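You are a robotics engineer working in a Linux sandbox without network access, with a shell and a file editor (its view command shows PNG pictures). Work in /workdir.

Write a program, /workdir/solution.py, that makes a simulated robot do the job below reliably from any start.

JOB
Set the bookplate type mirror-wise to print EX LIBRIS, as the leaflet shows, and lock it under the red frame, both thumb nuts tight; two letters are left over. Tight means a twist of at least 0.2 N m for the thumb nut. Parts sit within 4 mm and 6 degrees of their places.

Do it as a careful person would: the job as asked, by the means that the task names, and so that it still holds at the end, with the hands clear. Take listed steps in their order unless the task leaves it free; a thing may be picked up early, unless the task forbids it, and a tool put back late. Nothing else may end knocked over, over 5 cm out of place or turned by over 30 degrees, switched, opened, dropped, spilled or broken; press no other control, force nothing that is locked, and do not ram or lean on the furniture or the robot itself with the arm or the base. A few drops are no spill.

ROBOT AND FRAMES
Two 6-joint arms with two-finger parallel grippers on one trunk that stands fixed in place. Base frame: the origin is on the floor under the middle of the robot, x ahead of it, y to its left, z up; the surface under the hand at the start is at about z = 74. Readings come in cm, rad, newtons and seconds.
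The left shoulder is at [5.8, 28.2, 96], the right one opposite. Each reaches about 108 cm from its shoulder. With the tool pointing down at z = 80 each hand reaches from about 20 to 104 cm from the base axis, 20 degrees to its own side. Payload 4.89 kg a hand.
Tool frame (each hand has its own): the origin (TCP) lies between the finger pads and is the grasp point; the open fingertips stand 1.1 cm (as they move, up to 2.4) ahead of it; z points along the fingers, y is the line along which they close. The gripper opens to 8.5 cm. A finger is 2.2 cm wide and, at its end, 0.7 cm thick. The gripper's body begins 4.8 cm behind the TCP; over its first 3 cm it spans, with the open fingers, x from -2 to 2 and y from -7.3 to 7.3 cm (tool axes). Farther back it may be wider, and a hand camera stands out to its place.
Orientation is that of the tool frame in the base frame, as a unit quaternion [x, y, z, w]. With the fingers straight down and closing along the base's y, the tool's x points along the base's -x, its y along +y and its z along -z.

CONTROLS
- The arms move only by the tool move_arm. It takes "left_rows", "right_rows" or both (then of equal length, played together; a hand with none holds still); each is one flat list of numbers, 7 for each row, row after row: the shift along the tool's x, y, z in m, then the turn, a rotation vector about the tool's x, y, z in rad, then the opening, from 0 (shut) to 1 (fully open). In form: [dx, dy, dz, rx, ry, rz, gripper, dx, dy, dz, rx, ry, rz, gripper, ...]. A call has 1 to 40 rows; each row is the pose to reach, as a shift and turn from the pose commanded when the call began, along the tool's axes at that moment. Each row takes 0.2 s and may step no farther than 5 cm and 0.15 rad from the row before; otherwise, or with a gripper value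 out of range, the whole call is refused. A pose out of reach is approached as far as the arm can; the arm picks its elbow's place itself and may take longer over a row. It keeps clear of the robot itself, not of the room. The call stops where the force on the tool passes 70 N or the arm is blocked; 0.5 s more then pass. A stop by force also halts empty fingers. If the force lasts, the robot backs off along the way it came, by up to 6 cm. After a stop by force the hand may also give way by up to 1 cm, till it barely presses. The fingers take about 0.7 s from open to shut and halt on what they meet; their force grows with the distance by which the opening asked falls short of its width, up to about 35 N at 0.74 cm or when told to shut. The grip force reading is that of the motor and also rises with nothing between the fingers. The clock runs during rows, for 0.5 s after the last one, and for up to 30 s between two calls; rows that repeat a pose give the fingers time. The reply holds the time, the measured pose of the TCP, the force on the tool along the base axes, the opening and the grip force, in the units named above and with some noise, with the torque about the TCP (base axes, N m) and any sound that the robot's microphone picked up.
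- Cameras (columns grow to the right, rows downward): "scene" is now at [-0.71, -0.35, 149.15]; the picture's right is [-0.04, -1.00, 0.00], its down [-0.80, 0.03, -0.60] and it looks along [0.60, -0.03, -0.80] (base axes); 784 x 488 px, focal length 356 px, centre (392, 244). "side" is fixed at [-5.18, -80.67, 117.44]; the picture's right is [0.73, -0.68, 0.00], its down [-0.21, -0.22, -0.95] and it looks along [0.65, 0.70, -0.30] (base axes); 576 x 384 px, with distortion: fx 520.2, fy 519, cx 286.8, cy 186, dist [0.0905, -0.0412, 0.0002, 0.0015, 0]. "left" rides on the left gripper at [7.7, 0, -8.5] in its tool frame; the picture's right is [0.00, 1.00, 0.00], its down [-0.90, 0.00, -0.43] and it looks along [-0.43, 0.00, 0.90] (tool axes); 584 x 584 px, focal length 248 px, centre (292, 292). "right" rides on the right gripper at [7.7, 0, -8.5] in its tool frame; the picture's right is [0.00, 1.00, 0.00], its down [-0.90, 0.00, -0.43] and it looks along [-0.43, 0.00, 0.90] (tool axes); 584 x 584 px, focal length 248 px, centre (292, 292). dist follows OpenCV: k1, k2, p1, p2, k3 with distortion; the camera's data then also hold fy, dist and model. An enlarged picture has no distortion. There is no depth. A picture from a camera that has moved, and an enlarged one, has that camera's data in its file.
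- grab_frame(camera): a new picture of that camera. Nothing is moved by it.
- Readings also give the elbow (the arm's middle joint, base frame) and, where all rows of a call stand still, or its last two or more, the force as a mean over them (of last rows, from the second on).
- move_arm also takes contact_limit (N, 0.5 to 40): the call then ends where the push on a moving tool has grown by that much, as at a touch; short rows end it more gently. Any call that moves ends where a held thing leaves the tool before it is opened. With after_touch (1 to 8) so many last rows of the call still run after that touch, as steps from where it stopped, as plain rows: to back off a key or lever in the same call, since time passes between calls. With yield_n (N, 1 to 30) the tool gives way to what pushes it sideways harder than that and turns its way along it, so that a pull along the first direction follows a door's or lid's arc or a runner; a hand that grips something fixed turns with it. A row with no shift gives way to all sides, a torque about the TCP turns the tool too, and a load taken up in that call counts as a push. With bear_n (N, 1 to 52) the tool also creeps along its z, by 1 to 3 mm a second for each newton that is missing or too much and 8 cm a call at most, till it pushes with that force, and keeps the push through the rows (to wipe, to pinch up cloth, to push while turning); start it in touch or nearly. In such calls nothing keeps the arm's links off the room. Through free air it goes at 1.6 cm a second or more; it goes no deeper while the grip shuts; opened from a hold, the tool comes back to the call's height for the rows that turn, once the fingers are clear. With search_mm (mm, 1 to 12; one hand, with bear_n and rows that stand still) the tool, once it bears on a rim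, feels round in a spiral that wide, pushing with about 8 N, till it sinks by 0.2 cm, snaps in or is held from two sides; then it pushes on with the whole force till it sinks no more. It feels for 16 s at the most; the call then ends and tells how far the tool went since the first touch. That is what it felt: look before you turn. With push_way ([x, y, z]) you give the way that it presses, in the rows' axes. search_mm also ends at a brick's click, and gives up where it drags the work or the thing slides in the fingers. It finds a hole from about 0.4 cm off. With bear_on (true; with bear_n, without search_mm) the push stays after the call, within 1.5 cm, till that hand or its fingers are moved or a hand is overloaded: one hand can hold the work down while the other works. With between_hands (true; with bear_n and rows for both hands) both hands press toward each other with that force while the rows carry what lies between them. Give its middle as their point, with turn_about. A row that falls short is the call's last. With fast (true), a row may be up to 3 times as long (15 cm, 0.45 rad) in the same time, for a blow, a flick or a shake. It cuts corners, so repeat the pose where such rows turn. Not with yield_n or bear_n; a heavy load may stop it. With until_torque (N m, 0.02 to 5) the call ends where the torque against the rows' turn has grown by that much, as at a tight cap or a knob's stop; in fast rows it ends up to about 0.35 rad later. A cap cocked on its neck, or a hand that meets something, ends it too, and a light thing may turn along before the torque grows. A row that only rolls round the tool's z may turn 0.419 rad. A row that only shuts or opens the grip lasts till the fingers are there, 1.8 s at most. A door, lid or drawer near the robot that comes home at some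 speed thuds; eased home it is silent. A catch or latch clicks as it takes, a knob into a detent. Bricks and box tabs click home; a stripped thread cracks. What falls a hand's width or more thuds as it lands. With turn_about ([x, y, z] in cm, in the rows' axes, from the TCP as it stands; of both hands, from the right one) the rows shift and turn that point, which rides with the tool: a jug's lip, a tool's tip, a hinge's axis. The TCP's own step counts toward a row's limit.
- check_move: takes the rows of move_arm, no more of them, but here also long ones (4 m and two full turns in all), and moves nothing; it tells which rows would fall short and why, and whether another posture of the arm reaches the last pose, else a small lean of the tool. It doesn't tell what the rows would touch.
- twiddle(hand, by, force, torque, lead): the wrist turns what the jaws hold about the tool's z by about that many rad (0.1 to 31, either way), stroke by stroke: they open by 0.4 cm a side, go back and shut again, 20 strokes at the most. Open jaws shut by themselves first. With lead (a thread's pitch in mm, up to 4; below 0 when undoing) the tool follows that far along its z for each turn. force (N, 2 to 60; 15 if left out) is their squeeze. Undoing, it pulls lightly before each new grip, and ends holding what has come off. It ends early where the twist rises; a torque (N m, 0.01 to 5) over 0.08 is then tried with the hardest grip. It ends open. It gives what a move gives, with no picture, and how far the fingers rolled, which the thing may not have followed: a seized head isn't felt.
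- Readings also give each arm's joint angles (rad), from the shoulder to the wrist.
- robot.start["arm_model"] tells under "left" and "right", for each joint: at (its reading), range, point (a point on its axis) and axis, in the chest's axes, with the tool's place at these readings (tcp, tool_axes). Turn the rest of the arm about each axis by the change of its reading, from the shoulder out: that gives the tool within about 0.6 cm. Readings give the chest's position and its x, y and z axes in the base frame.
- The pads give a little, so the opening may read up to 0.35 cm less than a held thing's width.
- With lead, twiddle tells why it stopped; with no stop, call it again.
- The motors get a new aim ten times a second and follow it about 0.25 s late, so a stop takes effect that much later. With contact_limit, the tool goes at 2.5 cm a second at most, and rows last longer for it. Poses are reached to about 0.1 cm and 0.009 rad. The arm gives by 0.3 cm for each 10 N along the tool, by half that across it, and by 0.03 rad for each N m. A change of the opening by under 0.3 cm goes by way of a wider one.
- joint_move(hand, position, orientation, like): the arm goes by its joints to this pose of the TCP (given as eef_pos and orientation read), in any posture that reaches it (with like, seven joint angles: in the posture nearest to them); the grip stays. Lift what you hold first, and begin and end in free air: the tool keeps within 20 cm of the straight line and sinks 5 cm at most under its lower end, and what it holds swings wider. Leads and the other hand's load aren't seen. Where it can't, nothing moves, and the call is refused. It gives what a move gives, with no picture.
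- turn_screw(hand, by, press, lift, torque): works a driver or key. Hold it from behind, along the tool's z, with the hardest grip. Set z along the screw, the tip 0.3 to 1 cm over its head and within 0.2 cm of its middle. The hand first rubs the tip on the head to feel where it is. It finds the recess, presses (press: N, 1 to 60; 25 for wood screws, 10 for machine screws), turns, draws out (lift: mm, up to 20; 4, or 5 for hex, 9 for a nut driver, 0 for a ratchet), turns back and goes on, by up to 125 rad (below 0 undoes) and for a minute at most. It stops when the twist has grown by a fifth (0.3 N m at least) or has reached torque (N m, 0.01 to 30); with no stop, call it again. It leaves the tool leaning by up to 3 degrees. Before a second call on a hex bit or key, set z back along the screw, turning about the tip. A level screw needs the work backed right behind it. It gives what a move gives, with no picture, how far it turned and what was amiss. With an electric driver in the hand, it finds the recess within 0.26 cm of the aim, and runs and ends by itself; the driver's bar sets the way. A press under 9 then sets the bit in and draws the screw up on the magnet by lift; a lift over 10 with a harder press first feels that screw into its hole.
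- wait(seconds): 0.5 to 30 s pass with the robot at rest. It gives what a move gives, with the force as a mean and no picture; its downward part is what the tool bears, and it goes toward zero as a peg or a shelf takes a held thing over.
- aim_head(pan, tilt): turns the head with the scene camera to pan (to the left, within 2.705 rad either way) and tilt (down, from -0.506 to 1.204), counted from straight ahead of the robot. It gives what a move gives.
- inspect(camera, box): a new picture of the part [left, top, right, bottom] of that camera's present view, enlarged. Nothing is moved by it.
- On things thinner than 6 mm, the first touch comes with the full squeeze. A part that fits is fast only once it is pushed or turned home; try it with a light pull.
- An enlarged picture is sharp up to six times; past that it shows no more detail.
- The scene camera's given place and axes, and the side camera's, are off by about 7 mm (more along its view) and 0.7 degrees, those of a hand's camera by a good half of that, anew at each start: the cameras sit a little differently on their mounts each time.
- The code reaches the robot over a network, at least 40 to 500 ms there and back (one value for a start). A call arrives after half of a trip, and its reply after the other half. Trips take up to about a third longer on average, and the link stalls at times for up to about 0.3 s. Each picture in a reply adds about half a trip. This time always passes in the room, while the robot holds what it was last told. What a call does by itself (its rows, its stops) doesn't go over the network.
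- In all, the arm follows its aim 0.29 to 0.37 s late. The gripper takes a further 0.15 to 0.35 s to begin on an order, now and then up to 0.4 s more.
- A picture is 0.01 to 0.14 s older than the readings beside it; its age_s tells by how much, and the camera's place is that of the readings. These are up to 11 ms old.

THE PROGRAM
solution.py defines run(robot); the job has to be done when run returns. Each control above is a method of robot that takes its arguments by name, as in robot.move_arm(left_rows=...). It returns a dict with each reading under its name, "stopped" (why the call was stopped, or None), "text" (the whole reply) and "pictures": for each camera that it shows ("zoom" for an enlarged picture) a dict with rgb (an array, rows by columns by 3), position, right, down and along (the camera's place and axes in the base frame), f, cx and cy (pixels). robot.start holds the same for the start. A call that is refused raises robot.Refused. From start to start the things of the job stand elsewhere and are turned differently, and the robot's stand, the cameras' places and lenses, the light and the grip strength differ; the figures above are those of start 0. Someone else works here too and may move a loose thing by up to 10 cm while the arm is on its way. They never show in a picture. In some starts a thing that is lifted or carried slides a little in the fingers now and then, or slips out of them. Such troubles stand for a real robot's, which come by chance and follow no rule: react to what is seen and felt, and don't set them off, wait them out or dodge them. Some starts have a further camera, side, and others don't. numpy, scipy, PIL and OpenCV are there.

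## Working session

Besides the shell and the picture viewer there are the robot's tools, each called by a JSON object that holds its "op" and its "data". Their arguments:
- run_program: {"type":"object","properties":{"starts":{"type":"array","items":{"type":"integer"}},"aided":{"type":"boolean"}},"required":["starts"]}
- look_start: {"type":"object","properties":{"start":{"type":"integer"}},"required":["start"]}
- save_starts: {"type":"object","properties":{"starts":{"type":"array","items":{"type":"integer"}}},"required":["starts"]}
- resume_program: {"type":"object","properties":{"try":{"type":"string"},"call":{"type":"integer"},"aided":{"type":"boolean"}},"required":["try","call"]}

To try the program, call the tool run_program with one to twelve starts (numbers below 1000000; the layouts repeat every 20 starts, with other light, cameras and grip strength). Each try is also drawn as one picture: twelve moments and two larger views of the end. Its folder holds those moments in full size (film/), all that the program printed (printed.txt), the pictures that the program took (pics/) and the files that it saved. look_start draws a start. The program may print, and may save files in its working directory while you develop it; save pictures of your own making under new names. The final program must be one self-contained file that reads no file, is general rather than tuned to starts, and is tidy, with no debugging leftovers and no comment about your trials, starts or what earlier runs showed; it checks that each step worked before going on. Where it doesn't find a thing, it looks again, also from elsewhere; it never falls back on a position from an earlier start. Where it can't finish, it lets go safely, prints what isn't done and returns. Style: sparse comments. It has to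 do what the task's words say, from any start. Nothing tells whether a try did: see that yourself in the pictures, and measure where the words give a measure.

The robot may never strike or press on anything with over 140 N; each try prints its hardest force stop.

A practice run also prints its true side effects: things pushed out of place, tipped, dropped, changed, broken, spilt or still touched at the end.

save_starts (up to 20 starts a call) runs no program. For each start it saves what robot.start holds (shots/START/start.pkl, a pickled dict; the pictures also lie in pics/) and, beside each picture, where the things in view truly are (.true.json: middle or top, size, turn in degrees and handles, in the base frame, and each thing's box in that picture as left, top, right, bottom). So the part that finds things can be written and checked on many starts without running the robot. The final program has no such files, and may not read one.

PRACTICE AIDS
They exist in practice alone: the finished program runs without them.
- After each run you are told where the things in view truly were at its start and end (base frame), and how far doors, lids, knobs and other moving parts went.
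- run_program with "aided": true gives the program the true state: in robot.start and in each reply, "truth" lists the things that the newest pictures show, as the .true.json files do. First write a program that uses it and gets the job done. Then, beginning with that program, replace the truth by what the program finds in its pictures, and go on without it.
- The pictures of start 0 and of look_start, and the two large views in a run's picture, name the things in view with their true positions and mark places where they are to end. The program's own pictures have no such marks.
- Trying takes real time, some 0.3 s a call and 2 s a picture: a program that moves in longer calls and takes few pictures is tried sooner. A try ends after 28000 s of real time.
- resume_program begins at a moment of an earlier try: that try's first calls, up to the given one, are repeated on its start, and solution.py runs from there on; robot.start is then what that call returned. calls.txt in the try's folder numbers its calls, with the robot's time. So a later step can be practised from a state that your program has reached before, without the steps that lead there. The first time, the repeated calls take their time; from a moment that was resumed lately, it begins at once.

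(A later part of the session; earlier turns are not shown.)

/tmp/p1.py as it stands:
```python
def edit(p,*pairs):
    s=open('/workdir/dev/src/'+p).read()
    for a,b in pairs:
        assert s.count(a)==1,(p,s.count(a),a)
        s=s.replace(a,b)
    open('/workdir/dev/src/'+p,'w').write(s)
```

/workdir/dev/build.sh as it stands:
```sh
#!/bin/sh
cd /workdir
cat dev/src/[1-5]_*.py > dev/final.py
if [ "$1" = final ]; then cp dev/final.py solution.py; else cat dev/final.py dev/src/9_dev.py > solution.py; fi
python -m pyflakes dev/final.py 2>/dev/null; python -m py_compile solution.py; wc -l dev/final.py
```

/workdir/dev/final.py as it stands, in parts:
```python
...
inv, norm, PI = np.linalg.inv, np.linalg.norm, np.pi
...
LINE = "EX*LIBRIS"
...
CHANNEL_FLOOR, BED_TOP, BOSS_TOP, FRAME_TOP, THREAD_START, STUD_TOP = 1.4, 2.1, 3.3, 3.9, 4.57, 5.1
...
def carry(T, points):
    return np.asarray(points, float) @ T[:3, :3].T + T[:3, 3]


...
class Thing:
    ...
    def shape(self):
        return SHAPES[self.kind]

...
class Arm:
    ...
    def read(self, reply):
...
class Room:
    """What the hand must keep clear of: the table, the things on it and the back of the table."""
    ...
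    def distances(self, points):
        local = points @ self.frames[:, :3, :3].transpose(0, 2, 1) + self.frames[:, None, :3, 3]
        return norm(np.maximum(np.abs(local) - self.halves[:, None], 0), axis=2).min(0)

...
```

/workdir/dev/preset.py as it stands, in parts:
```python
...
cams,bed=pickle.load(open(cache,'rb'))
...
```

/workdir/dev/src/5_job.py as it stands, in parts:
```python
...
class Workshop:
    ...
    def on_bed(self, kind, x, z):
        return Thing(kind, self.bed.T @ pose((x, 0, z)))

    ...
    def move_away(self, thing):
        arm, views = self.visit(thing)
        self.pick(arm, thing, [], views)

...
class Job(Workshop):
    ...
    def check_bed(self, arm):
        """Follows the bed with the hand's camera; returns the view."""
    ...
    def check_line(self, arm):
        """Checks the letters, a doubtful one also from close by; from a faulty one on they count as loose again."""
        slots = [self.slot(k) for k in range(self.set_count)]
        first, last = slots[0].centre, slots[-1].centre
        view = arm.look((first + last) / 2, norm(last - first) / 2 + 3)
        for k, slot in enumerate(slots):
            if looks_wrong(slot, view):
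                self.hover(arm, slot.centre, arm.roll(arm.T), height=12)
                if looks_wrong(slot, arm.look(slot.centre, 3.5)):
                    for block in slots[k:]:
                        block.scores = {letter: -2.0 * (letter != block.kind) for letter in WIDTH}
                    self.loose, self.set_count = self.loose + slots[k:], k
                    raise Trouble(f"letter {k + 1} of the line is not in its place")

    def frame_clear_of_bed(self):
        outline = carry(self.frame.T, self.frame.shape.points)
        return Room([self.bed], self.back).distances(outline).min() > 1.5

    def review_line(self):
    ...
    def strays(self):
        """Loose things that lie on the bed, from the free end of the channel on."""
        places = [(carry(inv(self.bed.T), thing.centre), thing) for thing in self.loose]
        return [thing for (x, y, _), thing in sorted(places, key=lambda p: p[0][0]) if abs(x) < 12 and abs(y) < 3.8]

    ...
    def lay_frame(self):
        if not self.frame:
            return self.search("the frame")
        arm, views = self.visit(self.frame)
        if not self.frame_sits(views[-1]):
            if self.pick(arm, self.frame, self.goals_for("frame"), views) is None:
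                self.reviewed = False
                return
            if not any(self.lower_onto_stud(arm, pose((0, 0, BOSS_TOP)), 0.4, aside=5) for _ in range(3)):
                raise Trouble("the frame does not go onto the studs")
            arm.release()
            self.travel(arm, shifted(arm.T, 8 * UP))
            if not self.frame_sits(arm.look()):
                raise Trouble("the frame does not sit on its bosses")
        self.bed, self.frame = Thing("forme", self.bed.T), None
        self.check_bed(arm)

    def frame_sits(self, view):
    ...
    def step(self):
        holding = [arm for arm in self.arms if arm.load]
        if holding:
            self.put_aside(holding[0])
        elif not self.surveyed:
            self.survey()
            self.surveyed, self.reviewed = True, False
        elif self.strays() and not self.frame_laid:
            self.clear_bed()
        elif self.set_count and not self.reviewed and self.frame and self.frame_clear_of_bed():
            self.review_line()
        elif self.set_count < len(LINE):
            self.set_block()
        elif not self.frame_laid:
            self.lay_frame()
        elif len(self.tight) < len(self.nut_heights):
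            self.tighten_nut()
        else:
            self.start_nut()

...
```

```bash
cd /workdir; cut -c1-260 runs/019_start107/dev.txt | head -50; diff <(head -366 runs/017_start107/calls.txt) <(head -366 runs/019_start107/calls.txt) | head -12; grep -n TROUBLE runs/017_start107/dev.txt | head -3
```

```text
   0   > survey #0
 710  found bed(73,-10,0|0.00) frame(78,-22,0|0.47) board(76,27,0|0.76) rest(74,-31,0|0.83) P(80,31,0|0.85) I(83,6,90|0.94) B(70,2,0|0.88) F(73,29,0|0.90) S(78,1,0|0.85) nut(69,-41,0|0.83) nut(64,4,0|0.92) front 37.5 back 104.3
 710  > lay_frame #10
 727   exam1 #12 0.95 frame@[ 78.45 -21.5   76.03] tilt6 yaw-41.3 q0.95 | true lockin err[-0.05 -0.   -0.07] tilt16 yaw-41.0
 727   > pick #12 r frame@[ 78.45 -21.5   76.03] tilt6 yaw-41.3 q0.95  
 734    exam2 #16 0.97 frame@[ 78.56 -21.53  76.24] tilt16 yaw-41.2 q0.97 | true lockin err[ 0.06 -0.03  0.14] tilt16 yaw-41.0
 741    feel5 short -0.14 [-0.01  0.07 -0.15] F [0.0, -0.2, -0.3] 
 746    align [ 0.06  0.05 -0.04] 0.31
 752   hold #26 [0.05 0.07 0.08] [-0.    0.55  0.11] w 5.02 q0.97 | true lockin err[ 0.04 -0.05  0.13] tilt1 yaw16.0
 752   check_bed #27 bed[-0.01  0.06 -0.  ][-0.   -0.   -0.35]|0.82
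 756   feel6 short -0.01 [-0.06  0.03 -0.  ] F [0.5, 0.5, 0.0] 
 760   align [-0.03  0.03 -0.01] 0.49
 764   feel5 short 0.36 [ 0.03 -0.04  0.36] F [0.5, 0.5, 0.8] stop
 768   check_bed #38 forme[ 0.04 -0.06 -0.  ][-0.    0.    0.38]|0.88
 768  > start_nut #38
 773   exam1 #40 0.92 nut@[64.34  4.44 74.76] tilt0 yaw-4.3 q0.92 | true thumb  err[ 0.04 -0.06  0.06] tilt0 yaw162.0
 773   > pick #40 r nut@[64.34  4.44 74.76] tilt0 yaw-4.3 q0.92  
 779    exam2 #44 0.85 nut@[64.35  4.44 74.75] tilt0 yaw-4.6 q0.85 | true thumb  err[ 0.05 -0.06  0.05] tilt0 yaw162.0
 783    feel5 short -0.05 [ 0.02 -0.06 -0.05] F [0.1, 0.5, 0.2] 
 787    align [ 0.02 -0.04 -0.02] 0.31
 792   STOP move_arm stopped in row 8 (right hand): the held thing left the tool; the commanded pose is now the measured one
 792  TROUBLE a part slipped out of the fingers
 792   > survey #51
 798  found forme(73,-10,0|0.88) board(76,27,0|0.76) rest(74,-31,0|0.83) P(80,31,0|0.85) I(83,6,90|0.94) B(70,2,0|0.88) F(73,29,0|0.90) S(78,1,0|0.85) nut(69,-41,0|0.83) nut(65,0,180|0.49) front 37.5 back 104.3
 798  > start_nut #60
 813   exam1 #63 0.92 nut@[65.56  0.26 74.76] tilt180 yaw-174.2 q0.92 | true thumb  err[ 0.06 -0.04  0.06] tilt180 yaw-58.0
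 813   > pick #63 r nut@[65.56  0.26 74.76] tilt180 yaw-174.2 q0.92  
 820    exam2 #67 0.76 nut@[65.55  0.27 74.8 ] tilt180 yaw-175.4 q0.76 | true thumb  err[ 0.05 -0.03  0.1 ] tilt180 yaw-58.0
 824    feel5 short -0.00 [ 0.02 -0.07 -0.01] F [0.8, 1.2, 0.0] 
 829    align [-0.01 -0.04  0.  ] 0.25
 831    > put_aside #73 r
 839     hold #77 [-0.06  0.04 -0.01] [-0.   -5.13  0.  ] w 2.61 q0.61 | true thumb  err[ 0.04 -0.04  0.2 ] tilt90 yaw-89.0
 846     feel4 short -0.01 [-0.03  0.09 -0.01] F [-0.9, 0.2, 0.1] 
 848     feel3 short 0.34 [-0.09 -0.02  0.34] F [0.0, 0.2, 0.7] stop
 851  > start_nut #83
 854   exam1 #85 0.64 nut@[57.52  2.49 75.39] tilt90 yaw20.8 q0.64 | true thumb  err[ 0.12 -0.01  0.09] tilt90 yaw-67.0
 860   exam2 #87 0.66 nut@[57.49  2.51 75.22] tilt90 yaw31.4 q0.90 | true thumb  err[ 0.09  0.01 -0.08] tilt90 yaw-67.0
 860   > pick #87 r nut@[57.49  2.51 75.22] tilt90 yaw31.4 q0.90  
 869    exam3 #91 0.65 nut@[57.49  2.48 75.34] tilt90 yaw24.2 q0.78 | true thumb  err[ 0.09 -0.02  0.04] tilt90 yaw-67.0
 877    feel5 short 0.01 [-0.02 -0.05 -0.02] F [0.2, -0.4, 0.3] 
 882    align [0.01 0.01 0.01] 0.37
 883    > put_aside #99 r
 892     hold #103 [ 0.29  0.04 -0.4 ] [-0.06 -7.89  0.02] w 2.58 q0.84 | true thumb  err[-0.15 -0.02 -0.47] tilt1 yaw-135.0
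 899     feel4 short -0.02 [ 0.01 -0.04 -0.02] F [0.6, -0.8, 0.1] 
 902     feel3 short -0.04 [ 0.01  0.04 -0.04] F [0.4, -0.1, -0.4] 
 905  > start_nut #109
 909   exam1 #111 0.91 nut@[57.77  2.58 74.76] tilt0 yaw3.4 q0.91 | true thumb  err[ 0.07 -0.02  0.06] tilt0 yaw-112.0
 909   > pick #111 r nut@[57.77  2.58 74.76] tilt0 yaw3.4 q0.91  
 914    exam2 #115 0.84 nut@[57.79  2.59 74.78] tilt0 yaw4.2 q0.84 | true thumb  err[ 0.09 -0.01  0.08] tilt0 yaw-112.0
 919    feel5 short 0.02 [-0.05  0.04  0.02] F [0.6, -0.3, 0.0] 
3,366c3,366
< 3 8.1 s grab_frame
< 4 8.4 s inspect
< 5 8.7 s inspect
< 6 9.1 s inspect
< 7 9.4 s inspect
< 8 9.8 s inspect
< 9 10.1 s inspect
< 10 15.5 s move_arm
< 11 21.3 s move_arm
< 12 22.7 s move_arm
< 13 22.9 s grab_frame
111: 454  TROUBLE a part slipped out of the fingers
165: 667  TROUBLE a part slipped out of the fingers
178: 712  TROUBLE a part slipped out of the fingers
```

View /workdir/runs/019_start107/film.png

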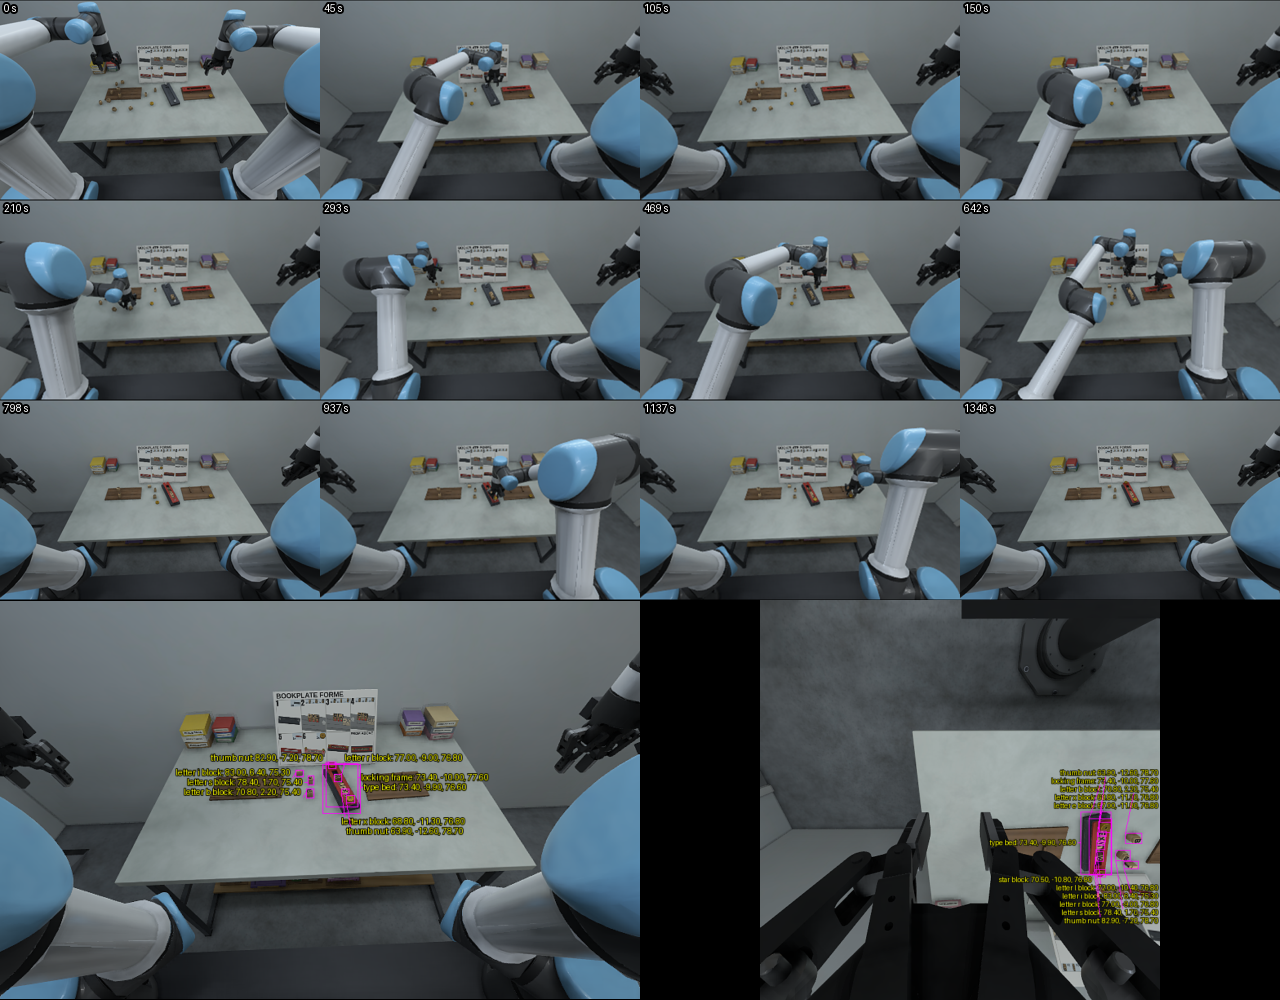

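```bash
cd /workdir; cat > /tmp/e6.py <<'EOF'
exec(open('/tmp/p1.py').read())
edit('5_job.py',
 ('''                    self.loose, self.set_count = self.loose + slots[k:], k
''','''                    self.loose, self.set_count = self.loose + slots[k:], k
                    if self.frame_laid:
                        self.bed, self.frame = Thing("bed", self.bed.T), self.on_bed("frame", 0, BOSS_TOP)
'''),
 ('''    def frame_clear_of_bed(self):
        outline = carry(self.frame.T, self.frame.shape.points)
        return Room([self.bed], self.back).distances(outline).min() > 1.5
''','''    def frame_over_bed(self):
        outline = carry(inv(self.bed.T) @ self.frame.T, self.frame.shape.points)
        return (np.abs(outline[:, :2]) < (13, 5)).all(1).any()
'''),
 ('''        self.bed, self.frame = Thing("forme", self.bed.T), None
        self.check_bed(arm)
''','''        self.bed, self.frame, self.reviewed = Thing("forme", self.bed.T), None, False
'''),
 ('''        holding = [arm for arm in self.arms if arm.load]
''','''        holding = [arm for arm in self.arms if arm.load]
        covered = self.frame and self.frame_over_bed()
        line_shows = self.set_count and not self.nut_heights and (self.frame_laid or self.frame and not covered)
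'''),
 ('''        elif self.strays() and not self.frame_laid:
''','''        elif covered and self.set_count < len(LINE):
            self.move_away(self.frame)
            self.surveyed = False
        elif self.strays() and not self.frame_laid:
'''),
 ('elif self.set_count and not self.reviewed and self.frame and self.frame_clear_of_bed():','elif line_shows and not self.reviewed:'))
EOF
python /tmp/e6.py && dev/build.sh; python dev/preset.py 017_start107 'pass' False
```

```text
1637 dev/final.py
```

{"op": "resume_program", "data": {"try": "017_start107", "call": 366, "aided": true}}

```text
start 107: the program ran to its end; ended at 726 s after 29 calls; force stops 0; side effects: none; picture: runs/020_start107/film.png
truly, at the start (base frame, cm): type bed middle [73.4, -10.0, 76.6], turned -164.0 degrees; letter e block middle [73.7, 9.2, 75.4], turned -87.0 degrees; letter x block middle [68.6, 37.3, 75.4], turned -17.0 degrees; star block middle [60.3, 19.6, 75.4], turned 38.0 degrees; letter l block middle [66.8, 42.9, 75.4], turned 102.0 degrees; letter i block middle [76.8, 36.5, 76.2], turned -92.0 degrees; letter b block middle [59.9, 31.3, 75.4], turned 157.0 degrees; letter r block middle [89.7, 30.2, 75.4], turned -2.0 degrees; letter i block middle [87.6, 34.9, 75.4], turned -96.0 degrees; letter s block middle [78.4, 1.7, 75.4], turned 84.0 degrees; locking frame middle [77.4, -31.5, 76.3], turned -87.0 degrees; thumb nut middle [64.3, 4.5, 74.7], turned 162.0 degrees; thumb nut middle [69.1, -40.8, 75.5], turned 141.0 degrees; frame rest middle [74.4, -31.7, 75.0], turned -87.0 degrees; letter f block middle [73.0, 29.3, 76.2], turned -90.0 degrees; type board middle [76.5, 27.0, 74.5], turned -90.0 degrees
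truly, at the end (base frame, cm): type bed middle [73.4, -10.0, 76.6], turned -164.0 degrees; letter e block middle [67.0, -11.8, 76.8], turned -164.0 degrees; letter x block middle [68.8, -11.2, 76.8], turned 16.0 degrees; star block middle [70.6, -10.8, 76.8], turned 16.0 degrees; letter l block middle [72.1, -10.4, 76.8], turned -164.0 degrees; letter i block middle [83.0, 6.4, 75.3], turned -178.0 degrees; letter b block middle [70.8, 2.2, 75.4], turned -173.0 degrees; letter r block middle [77.0, -9.0, 76.8], turned -165.0 degrees; letter i block middle [74.7, -9.6, 76.7], turned -165.0 degrees; letter s block middle [78.4, 1.7, 75.4], turned 84.0 degrees; locking frame middle [73.4, -16.3, 77.0], turned -10.0 degrees; thumb nut middle [64.3, 4.5, 74.7], turned 162.0 degrees; thumb nut middle [69.1, -40.8, 75.5], turned 141.0 degrees; bookplate leaflet middle [97.9, -5.6, 87.3], turned -91.0 degrees; frame rest middle [74.4, -31.7, 75.0], turned -87.0 degrees; type board middle [76.5, 27.0, 74.5], turned -90.0 degrees
Looking again: row 1 steps farther than a row can; nothing moved
Looking again: row 1 steps farther than a row can; nothing moved
Looking again: row 1 steps farther than a row can; nothing moved
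Looking again: row 1 steps farther than a row can; nothing moved
Looking again: row 1 steps farther than a row can; nothing moved
Looking again: row 1 steps farther than a row can; nothing moved
Looking again: row 1 steps farther than a row can; nothing moved
Looking again: row 1 steps farther than a row can; nothing moved
Looking again: row 1 steps farther than a row can; nothing moved
Looking again: row 1 steps farther than a row can; nothing moved
Looking again: row 1 steps farther than a row can; nothing moved
Looking again: row 1 steps farther than a row can; nothing moved
Looking again: row 1 steps farther than a row can; nothing moved
Not done: the frame is not on; 2 thumb nut(s) not tight
t 726.0 real 44
```

```bash
cd /workdir; ls dev dev/src runs | head -80; cat runs/020_start107/printed.txt | head -40; tail -30 runs/020_start107/dev.txt; tail -20 runs/020_start107/calls.txt
```

```text
dev:
ba.py
base.py
bedfit.py
build.sh
data.py
drop.sh
fake.py
final.py
mc.py
preset.py
rec.py
sheet.py
src
vis.py

dev/src:
1_model.py
2_vision.py
3_hand.py
4_plan.py
5_job.py
9_dev.py

runs:
002_start0
003_start0
004_start0
005_start0
006_start0
007_start24
007_start25
007_start27
007_start32
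007_start37
007_start38
008_start40
008_start42
008_start44
008_start47
009_start40
009_start41
009_start44
009_start45
009_start48
009_start52
009_start58
009_start59
010_start41
010_start44
010_start52
010_start63
010_start66
010_start69
010_start70
010_start71
010_start73
010_start74
010_start75
010_start76
011_start66
012_start76
013_start76
014_start76
015_start76
016_start80
016_start82
016_start85
016_start86
016_start87
016_start88
016_start91
016_start93
016_start96
016_start97
016_start98
016_start99
017_start100
017_start101
Looking again: row 1 steps farther than a row can; nothing moved
Looking again: row 1 steps farther than a row can; nothing moved
Looking again: row 1 steps farther than a row can; nothing moved
Looking again: row 1 steps farther than a row can; nothing moved
Looking again: row 1 steps farther than a row can; nothing moved
Looking again: row 1 steps farther than a row can; nothing moved
Looking again: row 1 steps farther than a row can; nothing moved
Looking again: row 1 steps farther than a row can; nothing moved
Looking again: row 1 steps farther than a row can; nothing moved
Looking again: row 1 steps farther than a row can; nothing moved
Looking again: row 1 steps farther than a row can; nothing moved
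Looking again: row 1 steps farther than a row can; nothing moved
Looking again: row 1 steps farther than a row can; nothing moved
Not done: the frame is not on; 2 thumb nut(s) not tight
t 726.0 real 44
   0   > survey #0
 699    REFUSED move_arm row 1 steps farther than a row can; nothing moved
 699   > survey #1
 701    REFUSED move_arm row 1 steps farther than a row can; nothing moved
 701   > survey #3
 703    REFUSED move_arm row 1 steps farther than a row can; nothing moved
 703   > survey #5
 705    REFUSED move_arm row 1 steps farther than a row can; nothing moved
 705   > survey #7
 707    REFUSED move_arm row 1 steps farther than a row can; nothing moved
 707   > survey #9
 709    REFUSED move_arm row 1 steps farther than a row can; nothing moved
 709   > survey #11
 711    REFUSED move_arm row 1 steps farther than a row can; nothing moved
 711   > survey #13
 712    REFUSED move_arm row 1 steps farther than a row can; nothing moved
 712   > survey #15
 714    REFUSED move_arm row 1 steps farther than a row can; nothing moved
 714   > survey #17
 716    REFUSED move_arm row 1 steps farther than a row can; nothing moved
 716   > survey #19
 718    REFUSED move_arm row 1 steps farther than a row can; nothing moved
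 718   > survey #21
 720    REFUSED move_arm row 1 steps farther than a row can; nothing moved
 720   > survey #23
 722    REFUSED move_arm row 1 steps farther than a row can; nothing moved
 724 REFUSED move_arm row 1 steps farther than a row can; nothing moved
 726 STOP move_arm stopped in row 7 (right hand): the held thing left the tool; the commanded pose is now the measured one
362 704.0 s move_arm
363 705.2 s move_arm
364 706.4 s move_arm
365 708.5 s move_arm
366 696.8 s move_arm
367 699.3 s move_arm
368 701.2 s move_arm
369 703.1 s move_arm
370 704.9 s move_arm
371 706.8 s move_arm
372 708.7 s move_arm
373 710.6 s move_arm
374 712.5 s move_arm
375 714.4 s move_arm
376 716.3 s move_arm
377 718.2 s move_arm
378 720.0 s move_arm
379 722.0 s move_arm
380 723.8 s move_arm
381 726.0 s move_arm
```

```bash
cd /workdir; cat dev/src/3_hand.py
```

```text
# ---------------------------------------------------------------- the hand's body

EYE = np.array([7.69, 0, -8.5])
EYE_AXES = np.array([(0, 1, 0), (-0.903, 0, -0.429), (-0.429, 0, 0.903)])
EYE_PIXELS, EYE_FOCUS = 584, 248
FULL_OPENING = 8.5


def fingertip(opening):
    """How far the fingertips stand ahead of the TCP."""
    return -3.28 + np.sqrt(5.7 ** 2 - (opening / 2 - 0.6) ** 2)


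def finger_balls(opening):
    """Balls (x, y, z, radius) in the tool frame that cover both fingers."""
    y, z = opening / 2, fingertip(opening)
    balls = [(x, y + dy, z, 0) for x in (-1.1, 0, 1.1) for dy in (0, 0.7)]
    balls += [(x, y + 0.35, z - dz, 0.35) for x in (-0.75, 0, 0.75) for dz in (0.4, 1, 1.6, 2.2, 2.8, 3.4)]
    balls += [(x, y + 0.85, z - dz, 0.55) for x in (-0.4, 0.4) for dz in (1.3, 2, 2.7, 3.4)]
    balls += [(x, y + dy, z - dz, r) for x in (-0.55, 0.55)
              for dy, dz, r in ((1.1, 4.3, 0.9), (2.4, 4.9, 0.9), (3.2, 6.3, 1.0), (3.9, 8.2, 1.1))]
    balls += [(x, 0.7 * y + 0.9, -3.6, 0.9) for x in (-1.1, 1.1)]
    balls = np.array(balls, float)
    return np.r_[balls, balls * (1, -1, 1, 1)]


BODY_BALLS = np.array([(0, y, -6.9, 2.1) for y in (-3.6, -1.2, 1.2, 3.6)]
                      + [(0, 0, z, 4.4) for z in (-11.5, -15, -19)] + [(0, 0, -24, 5.6)]
                      + [(-4.6, y, z, 2.2) for y in (-1, 1) for z in (-10, -12)], float)
EYE_BALLS = np.array([(8.6, y, -10, 2.4) for y in (-0.7, 0.7)], float)


@functools.cache
def hand_balls(opening):
    """The hand with a safety margin round it."""
    return np.r_[finger_balls(opening) + (0, 0, 0, 0.1), np.r_[BODY_BALLS, EYE_BALLS] + (0, 0, 0, 0.8)]


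def hidden_by_hand(eye, rays, opening):
    """Which rays from the hand's camera, in tool axes, meet the hand itself."""
    balls = np.r_[finger_balls(opening), BODY_BALLS]
    centres = balls[:, :3] - eye
    along = rays / norm(rays, axis=-1, keepdims=True) @ centres.T
    return ((along > 0) & ((centres ** 2).sum(1) - along ** 2 < (balls[:, 3] + 0.25) ** 2)).any(-1)


def hand_view(camera, picture, tool, opening):
    mount = mount_of(picture)
    mount[:3, 3] = carry(tool, EYE)
    view = view_of(camera, picture, mount)
    rows, columns = view.seen.shape
    pixels = np.dstack([*np.meshgrid(np.linspace(0, columns, 146), np.linspace(0, rows, 146)), np.ones((146, 146))])
    eye = inv(tool) @ view.T
    hidden = hidden_by_hand(eye[:3, 3], pixels @ (eye[:3, :3] @ inv(view.K)).T, opening)
    view.seen = 1 - cv2.resize(hidden.astype(np.float32), (columns, rows))
    return view


class Arm:
    """One arm with its readings, and the thing that it holds (load) in its place in the tool frame (hold)."""

    def __init__(self, robot, name):
        self.robot, self.name, self.side = robot, name, 1 if name == "left" else -1
        self.camera, self.opening = Camera(), FULL_OPENING
        self.load = self.hold = self.held_width = None
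        self.unreached = []
        self.home = shifted(DOWN, (42, 56 * self.side, 112))
        self.read(robot.start)

    def read(self, reply):
        self.T = pose(reply[self.name + "_eef_pos"], Rotation.from_quat(reply[self.name + "_orientation"]).as_rotvec())
        self.width, self.force = reply[self.name + "_grip_width"], np.array(reply[self.name + "_force"])
        if self.load:
            self.load.T = self.T @ self.hold
            if self.width < self.held_width - 0.8:
                self.load = None
                raise Trouble("a part slipped out of the fingers")

    def wrist(self, position, z):
        """The tool's x at zero roll, the wrist joints, and their place in the arm's plane, from the shoulder."""
        centre = position - 24.2 * z
        d = centre - (6, 42 * self.side, 96)
        azimuth = np.arctan2(d[1], d[0]) + self.side * np.arcsin(13.4 / max(norm(d[:2]), 13.4))
        across = np.array([-np.sin(azimuth), np.cos(azimuth), 0])
        inward = unit(np.cross(across, z))
        joint, d = centre + 10 * inward, d + 10 * inward
        return inward, np.array([joint, joint + 12.7 * self.side * across]), (np.cross(d, across)[2], d[2])

    def roll(self, T):
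        inward = self.wrist(T[:3, 3], T[:3, 2])[0]
        return np.arctan2(-inward @ T[:3, 1], inward @ T[:3, 0])

    def posed(self, position, z, roll):
        inward = self.wrist(position, z)[0]
        T = pose(position)
        T[:3, :3] = np.c_[inward, np.cross(z, inward), z]
        return T @ spin(roll)

    def reaches(self, T, slack):
        if not slack and any(np.less(apart(T, other), (3, 0.3)).all() for other in self.unreached):
            return False
        out, up = self.wrist(T[:3, 3], T[:3, 2])[2]
        trunk = np.interp(up, (-15, -4), (28, 15))
        return out > trunk - 3 * slack and np.hypot(out, up) < 80.3 + 3 * slack and abs(self.roll(T)) < 2.9 + slack / 6

    def balls(self, T, opening, loaded=False):
        hand, joints = hand_balls(round(opening, 1)), self.wrist(T[:3, 3], T[:3, 2])[1]
        balls = np.r_[np.c_[carry(T, hand[:, :3]), hand[:, 3]], np.c_[joints, (6.6, 6.6)]]
        if loaded and self.load:
            points = carry(T @ self.hold, self.load.shape.points[::5])
            balls = np.r_[balls, np.c_[points, np.full(len(points), 0.1)]]
        return balls

    def steps(self, A, B):
        """Poses from A to B that are a row apart and keep the wrist within its range."""
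        first, last = self.roll(A), self.roll(B)
        count = 1
        while True:
            poses = [self.posed(A[:3, 3] + t * (B[:3, 3] - A[:3, 3]), unit(A[:3, 2] + t * (B[:3, 2] - A[:3, 2])),
                                first + t * (last - first)) for t in np.linspace(0, 1, count + 1)]
            excess = np.max([np.divide(apart(a, b), (3.8, 0.125)) for a, b in zip(poses, poses[1:])])
            if excess <= 1 and count * 0.25 >= abs(last - first):
                return poses[1:]
            count = max(count + 1, int(count * excess))

    def play(self, poses, **options):
        """Moves through the poses; tells whether the move was stopped."""
        for k in range(0, len(poses), 22):
            steps = [inv(self.T) @ T for T in poses[k:k + 22]]
            rows = [float(n) for step in steps for n in (*step[:3, 3] / 100, *turn_of(step), self.opening / FULL_OPENING)]
            reply = self.robot.move_arm(**{self.name + "_rows": rows}, **options)
            self.read(reply)
            if reply["stopped"]:
                return True
        return False

    def move(self, *goals):
        """Moves by way of the goals and settles at the last; tells whether the move was stopped."""
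        return self.play([T for A, B in zip((self.T, *goals), goals) for T in self.steps(A, B)] + [goals[-1]])

    def align(self, goal):
        """Takes out what is left of a move's error."""
        for gain in (1, 0.8, 0.6, 0.5):
            if norm((self.T - goal)[:2, 3]) < 0.04 and np.less(apart(self.T, goal), (0.12, 0.004)).all():
                return
            self.play([blend(self.T, goal, gain)] * 2)

    def feel(self, goal, force, step=0.4):
        """Goes straight for the goal till it touches something; returns by how much it fell short."""
        way = goal[:3, 3] - self.T[:3, 3]
        count = int(max(np.divide(apart(self.T, goal), (step, 0.05)))) + 1
        self.play([blend(self.T, goal, (k + 1) / count) for k in range(count)], contact_limit=force)
        return (goal[:3, 3] - self.T[:3, 3]) @ unit(way)

    def press(self, goal, force, step, enough):
        """Feels its way to the goal, starting anew after a stop, till it is near enough; tells whether it is."""
        return any(self.feel(goal, force + more, step) < enough for more in (0, 2, 4))

    def give_way(self, axis):
        """Bears down lightly and goes along the axis to where it is pushed, which frees a part caught on a bevel."""
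        self.play([shifted(self.T, np.clip(0.035 * axis @ self.force, -0.12, 0.12) * axis)] * 5, bear_n=7)

    def set_fingers(self, opening):
        self.opening = opening
        self.play([self.T] * 2)

    def release(self):
        thing, self.load = self.load, None
        self.set_fingers(min(self.width + 1.1, FULL_OPENING))
        return thing

    def look(self, point=None, radius=None):
        """A view from the hand's camera, enlarged round a point if one is given."""
        if point is not None:
            x, y, z = EYE_AXES @ (carry(inv(self.T), point) - EYE)
            half = np.clip(EYE_FOCUS * radius / max(z, 1), 48, EYE_PIXELS / 2)
            u, v = np.clip(EYE_PIXELS / 2 + EYE_FOCUS * np.array([x, y]) / max(z, 1), half, EYE_PIXELS - half)
            reply = self.robot.inspect(camera=self.name, box=[int(n) for n in (u - half, v - half, u + half, v + half)])
        else:
            reply = self.robot.grab_frame(camera=self.name)
        picture = reply["pictures"][self.name if point is None else "zoom"]
        if self.camera.white is None:
            self.camera.white = table_colour(picture["rgb"])
        return hand_view(self.camera, picture, self.T, self.width)
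```

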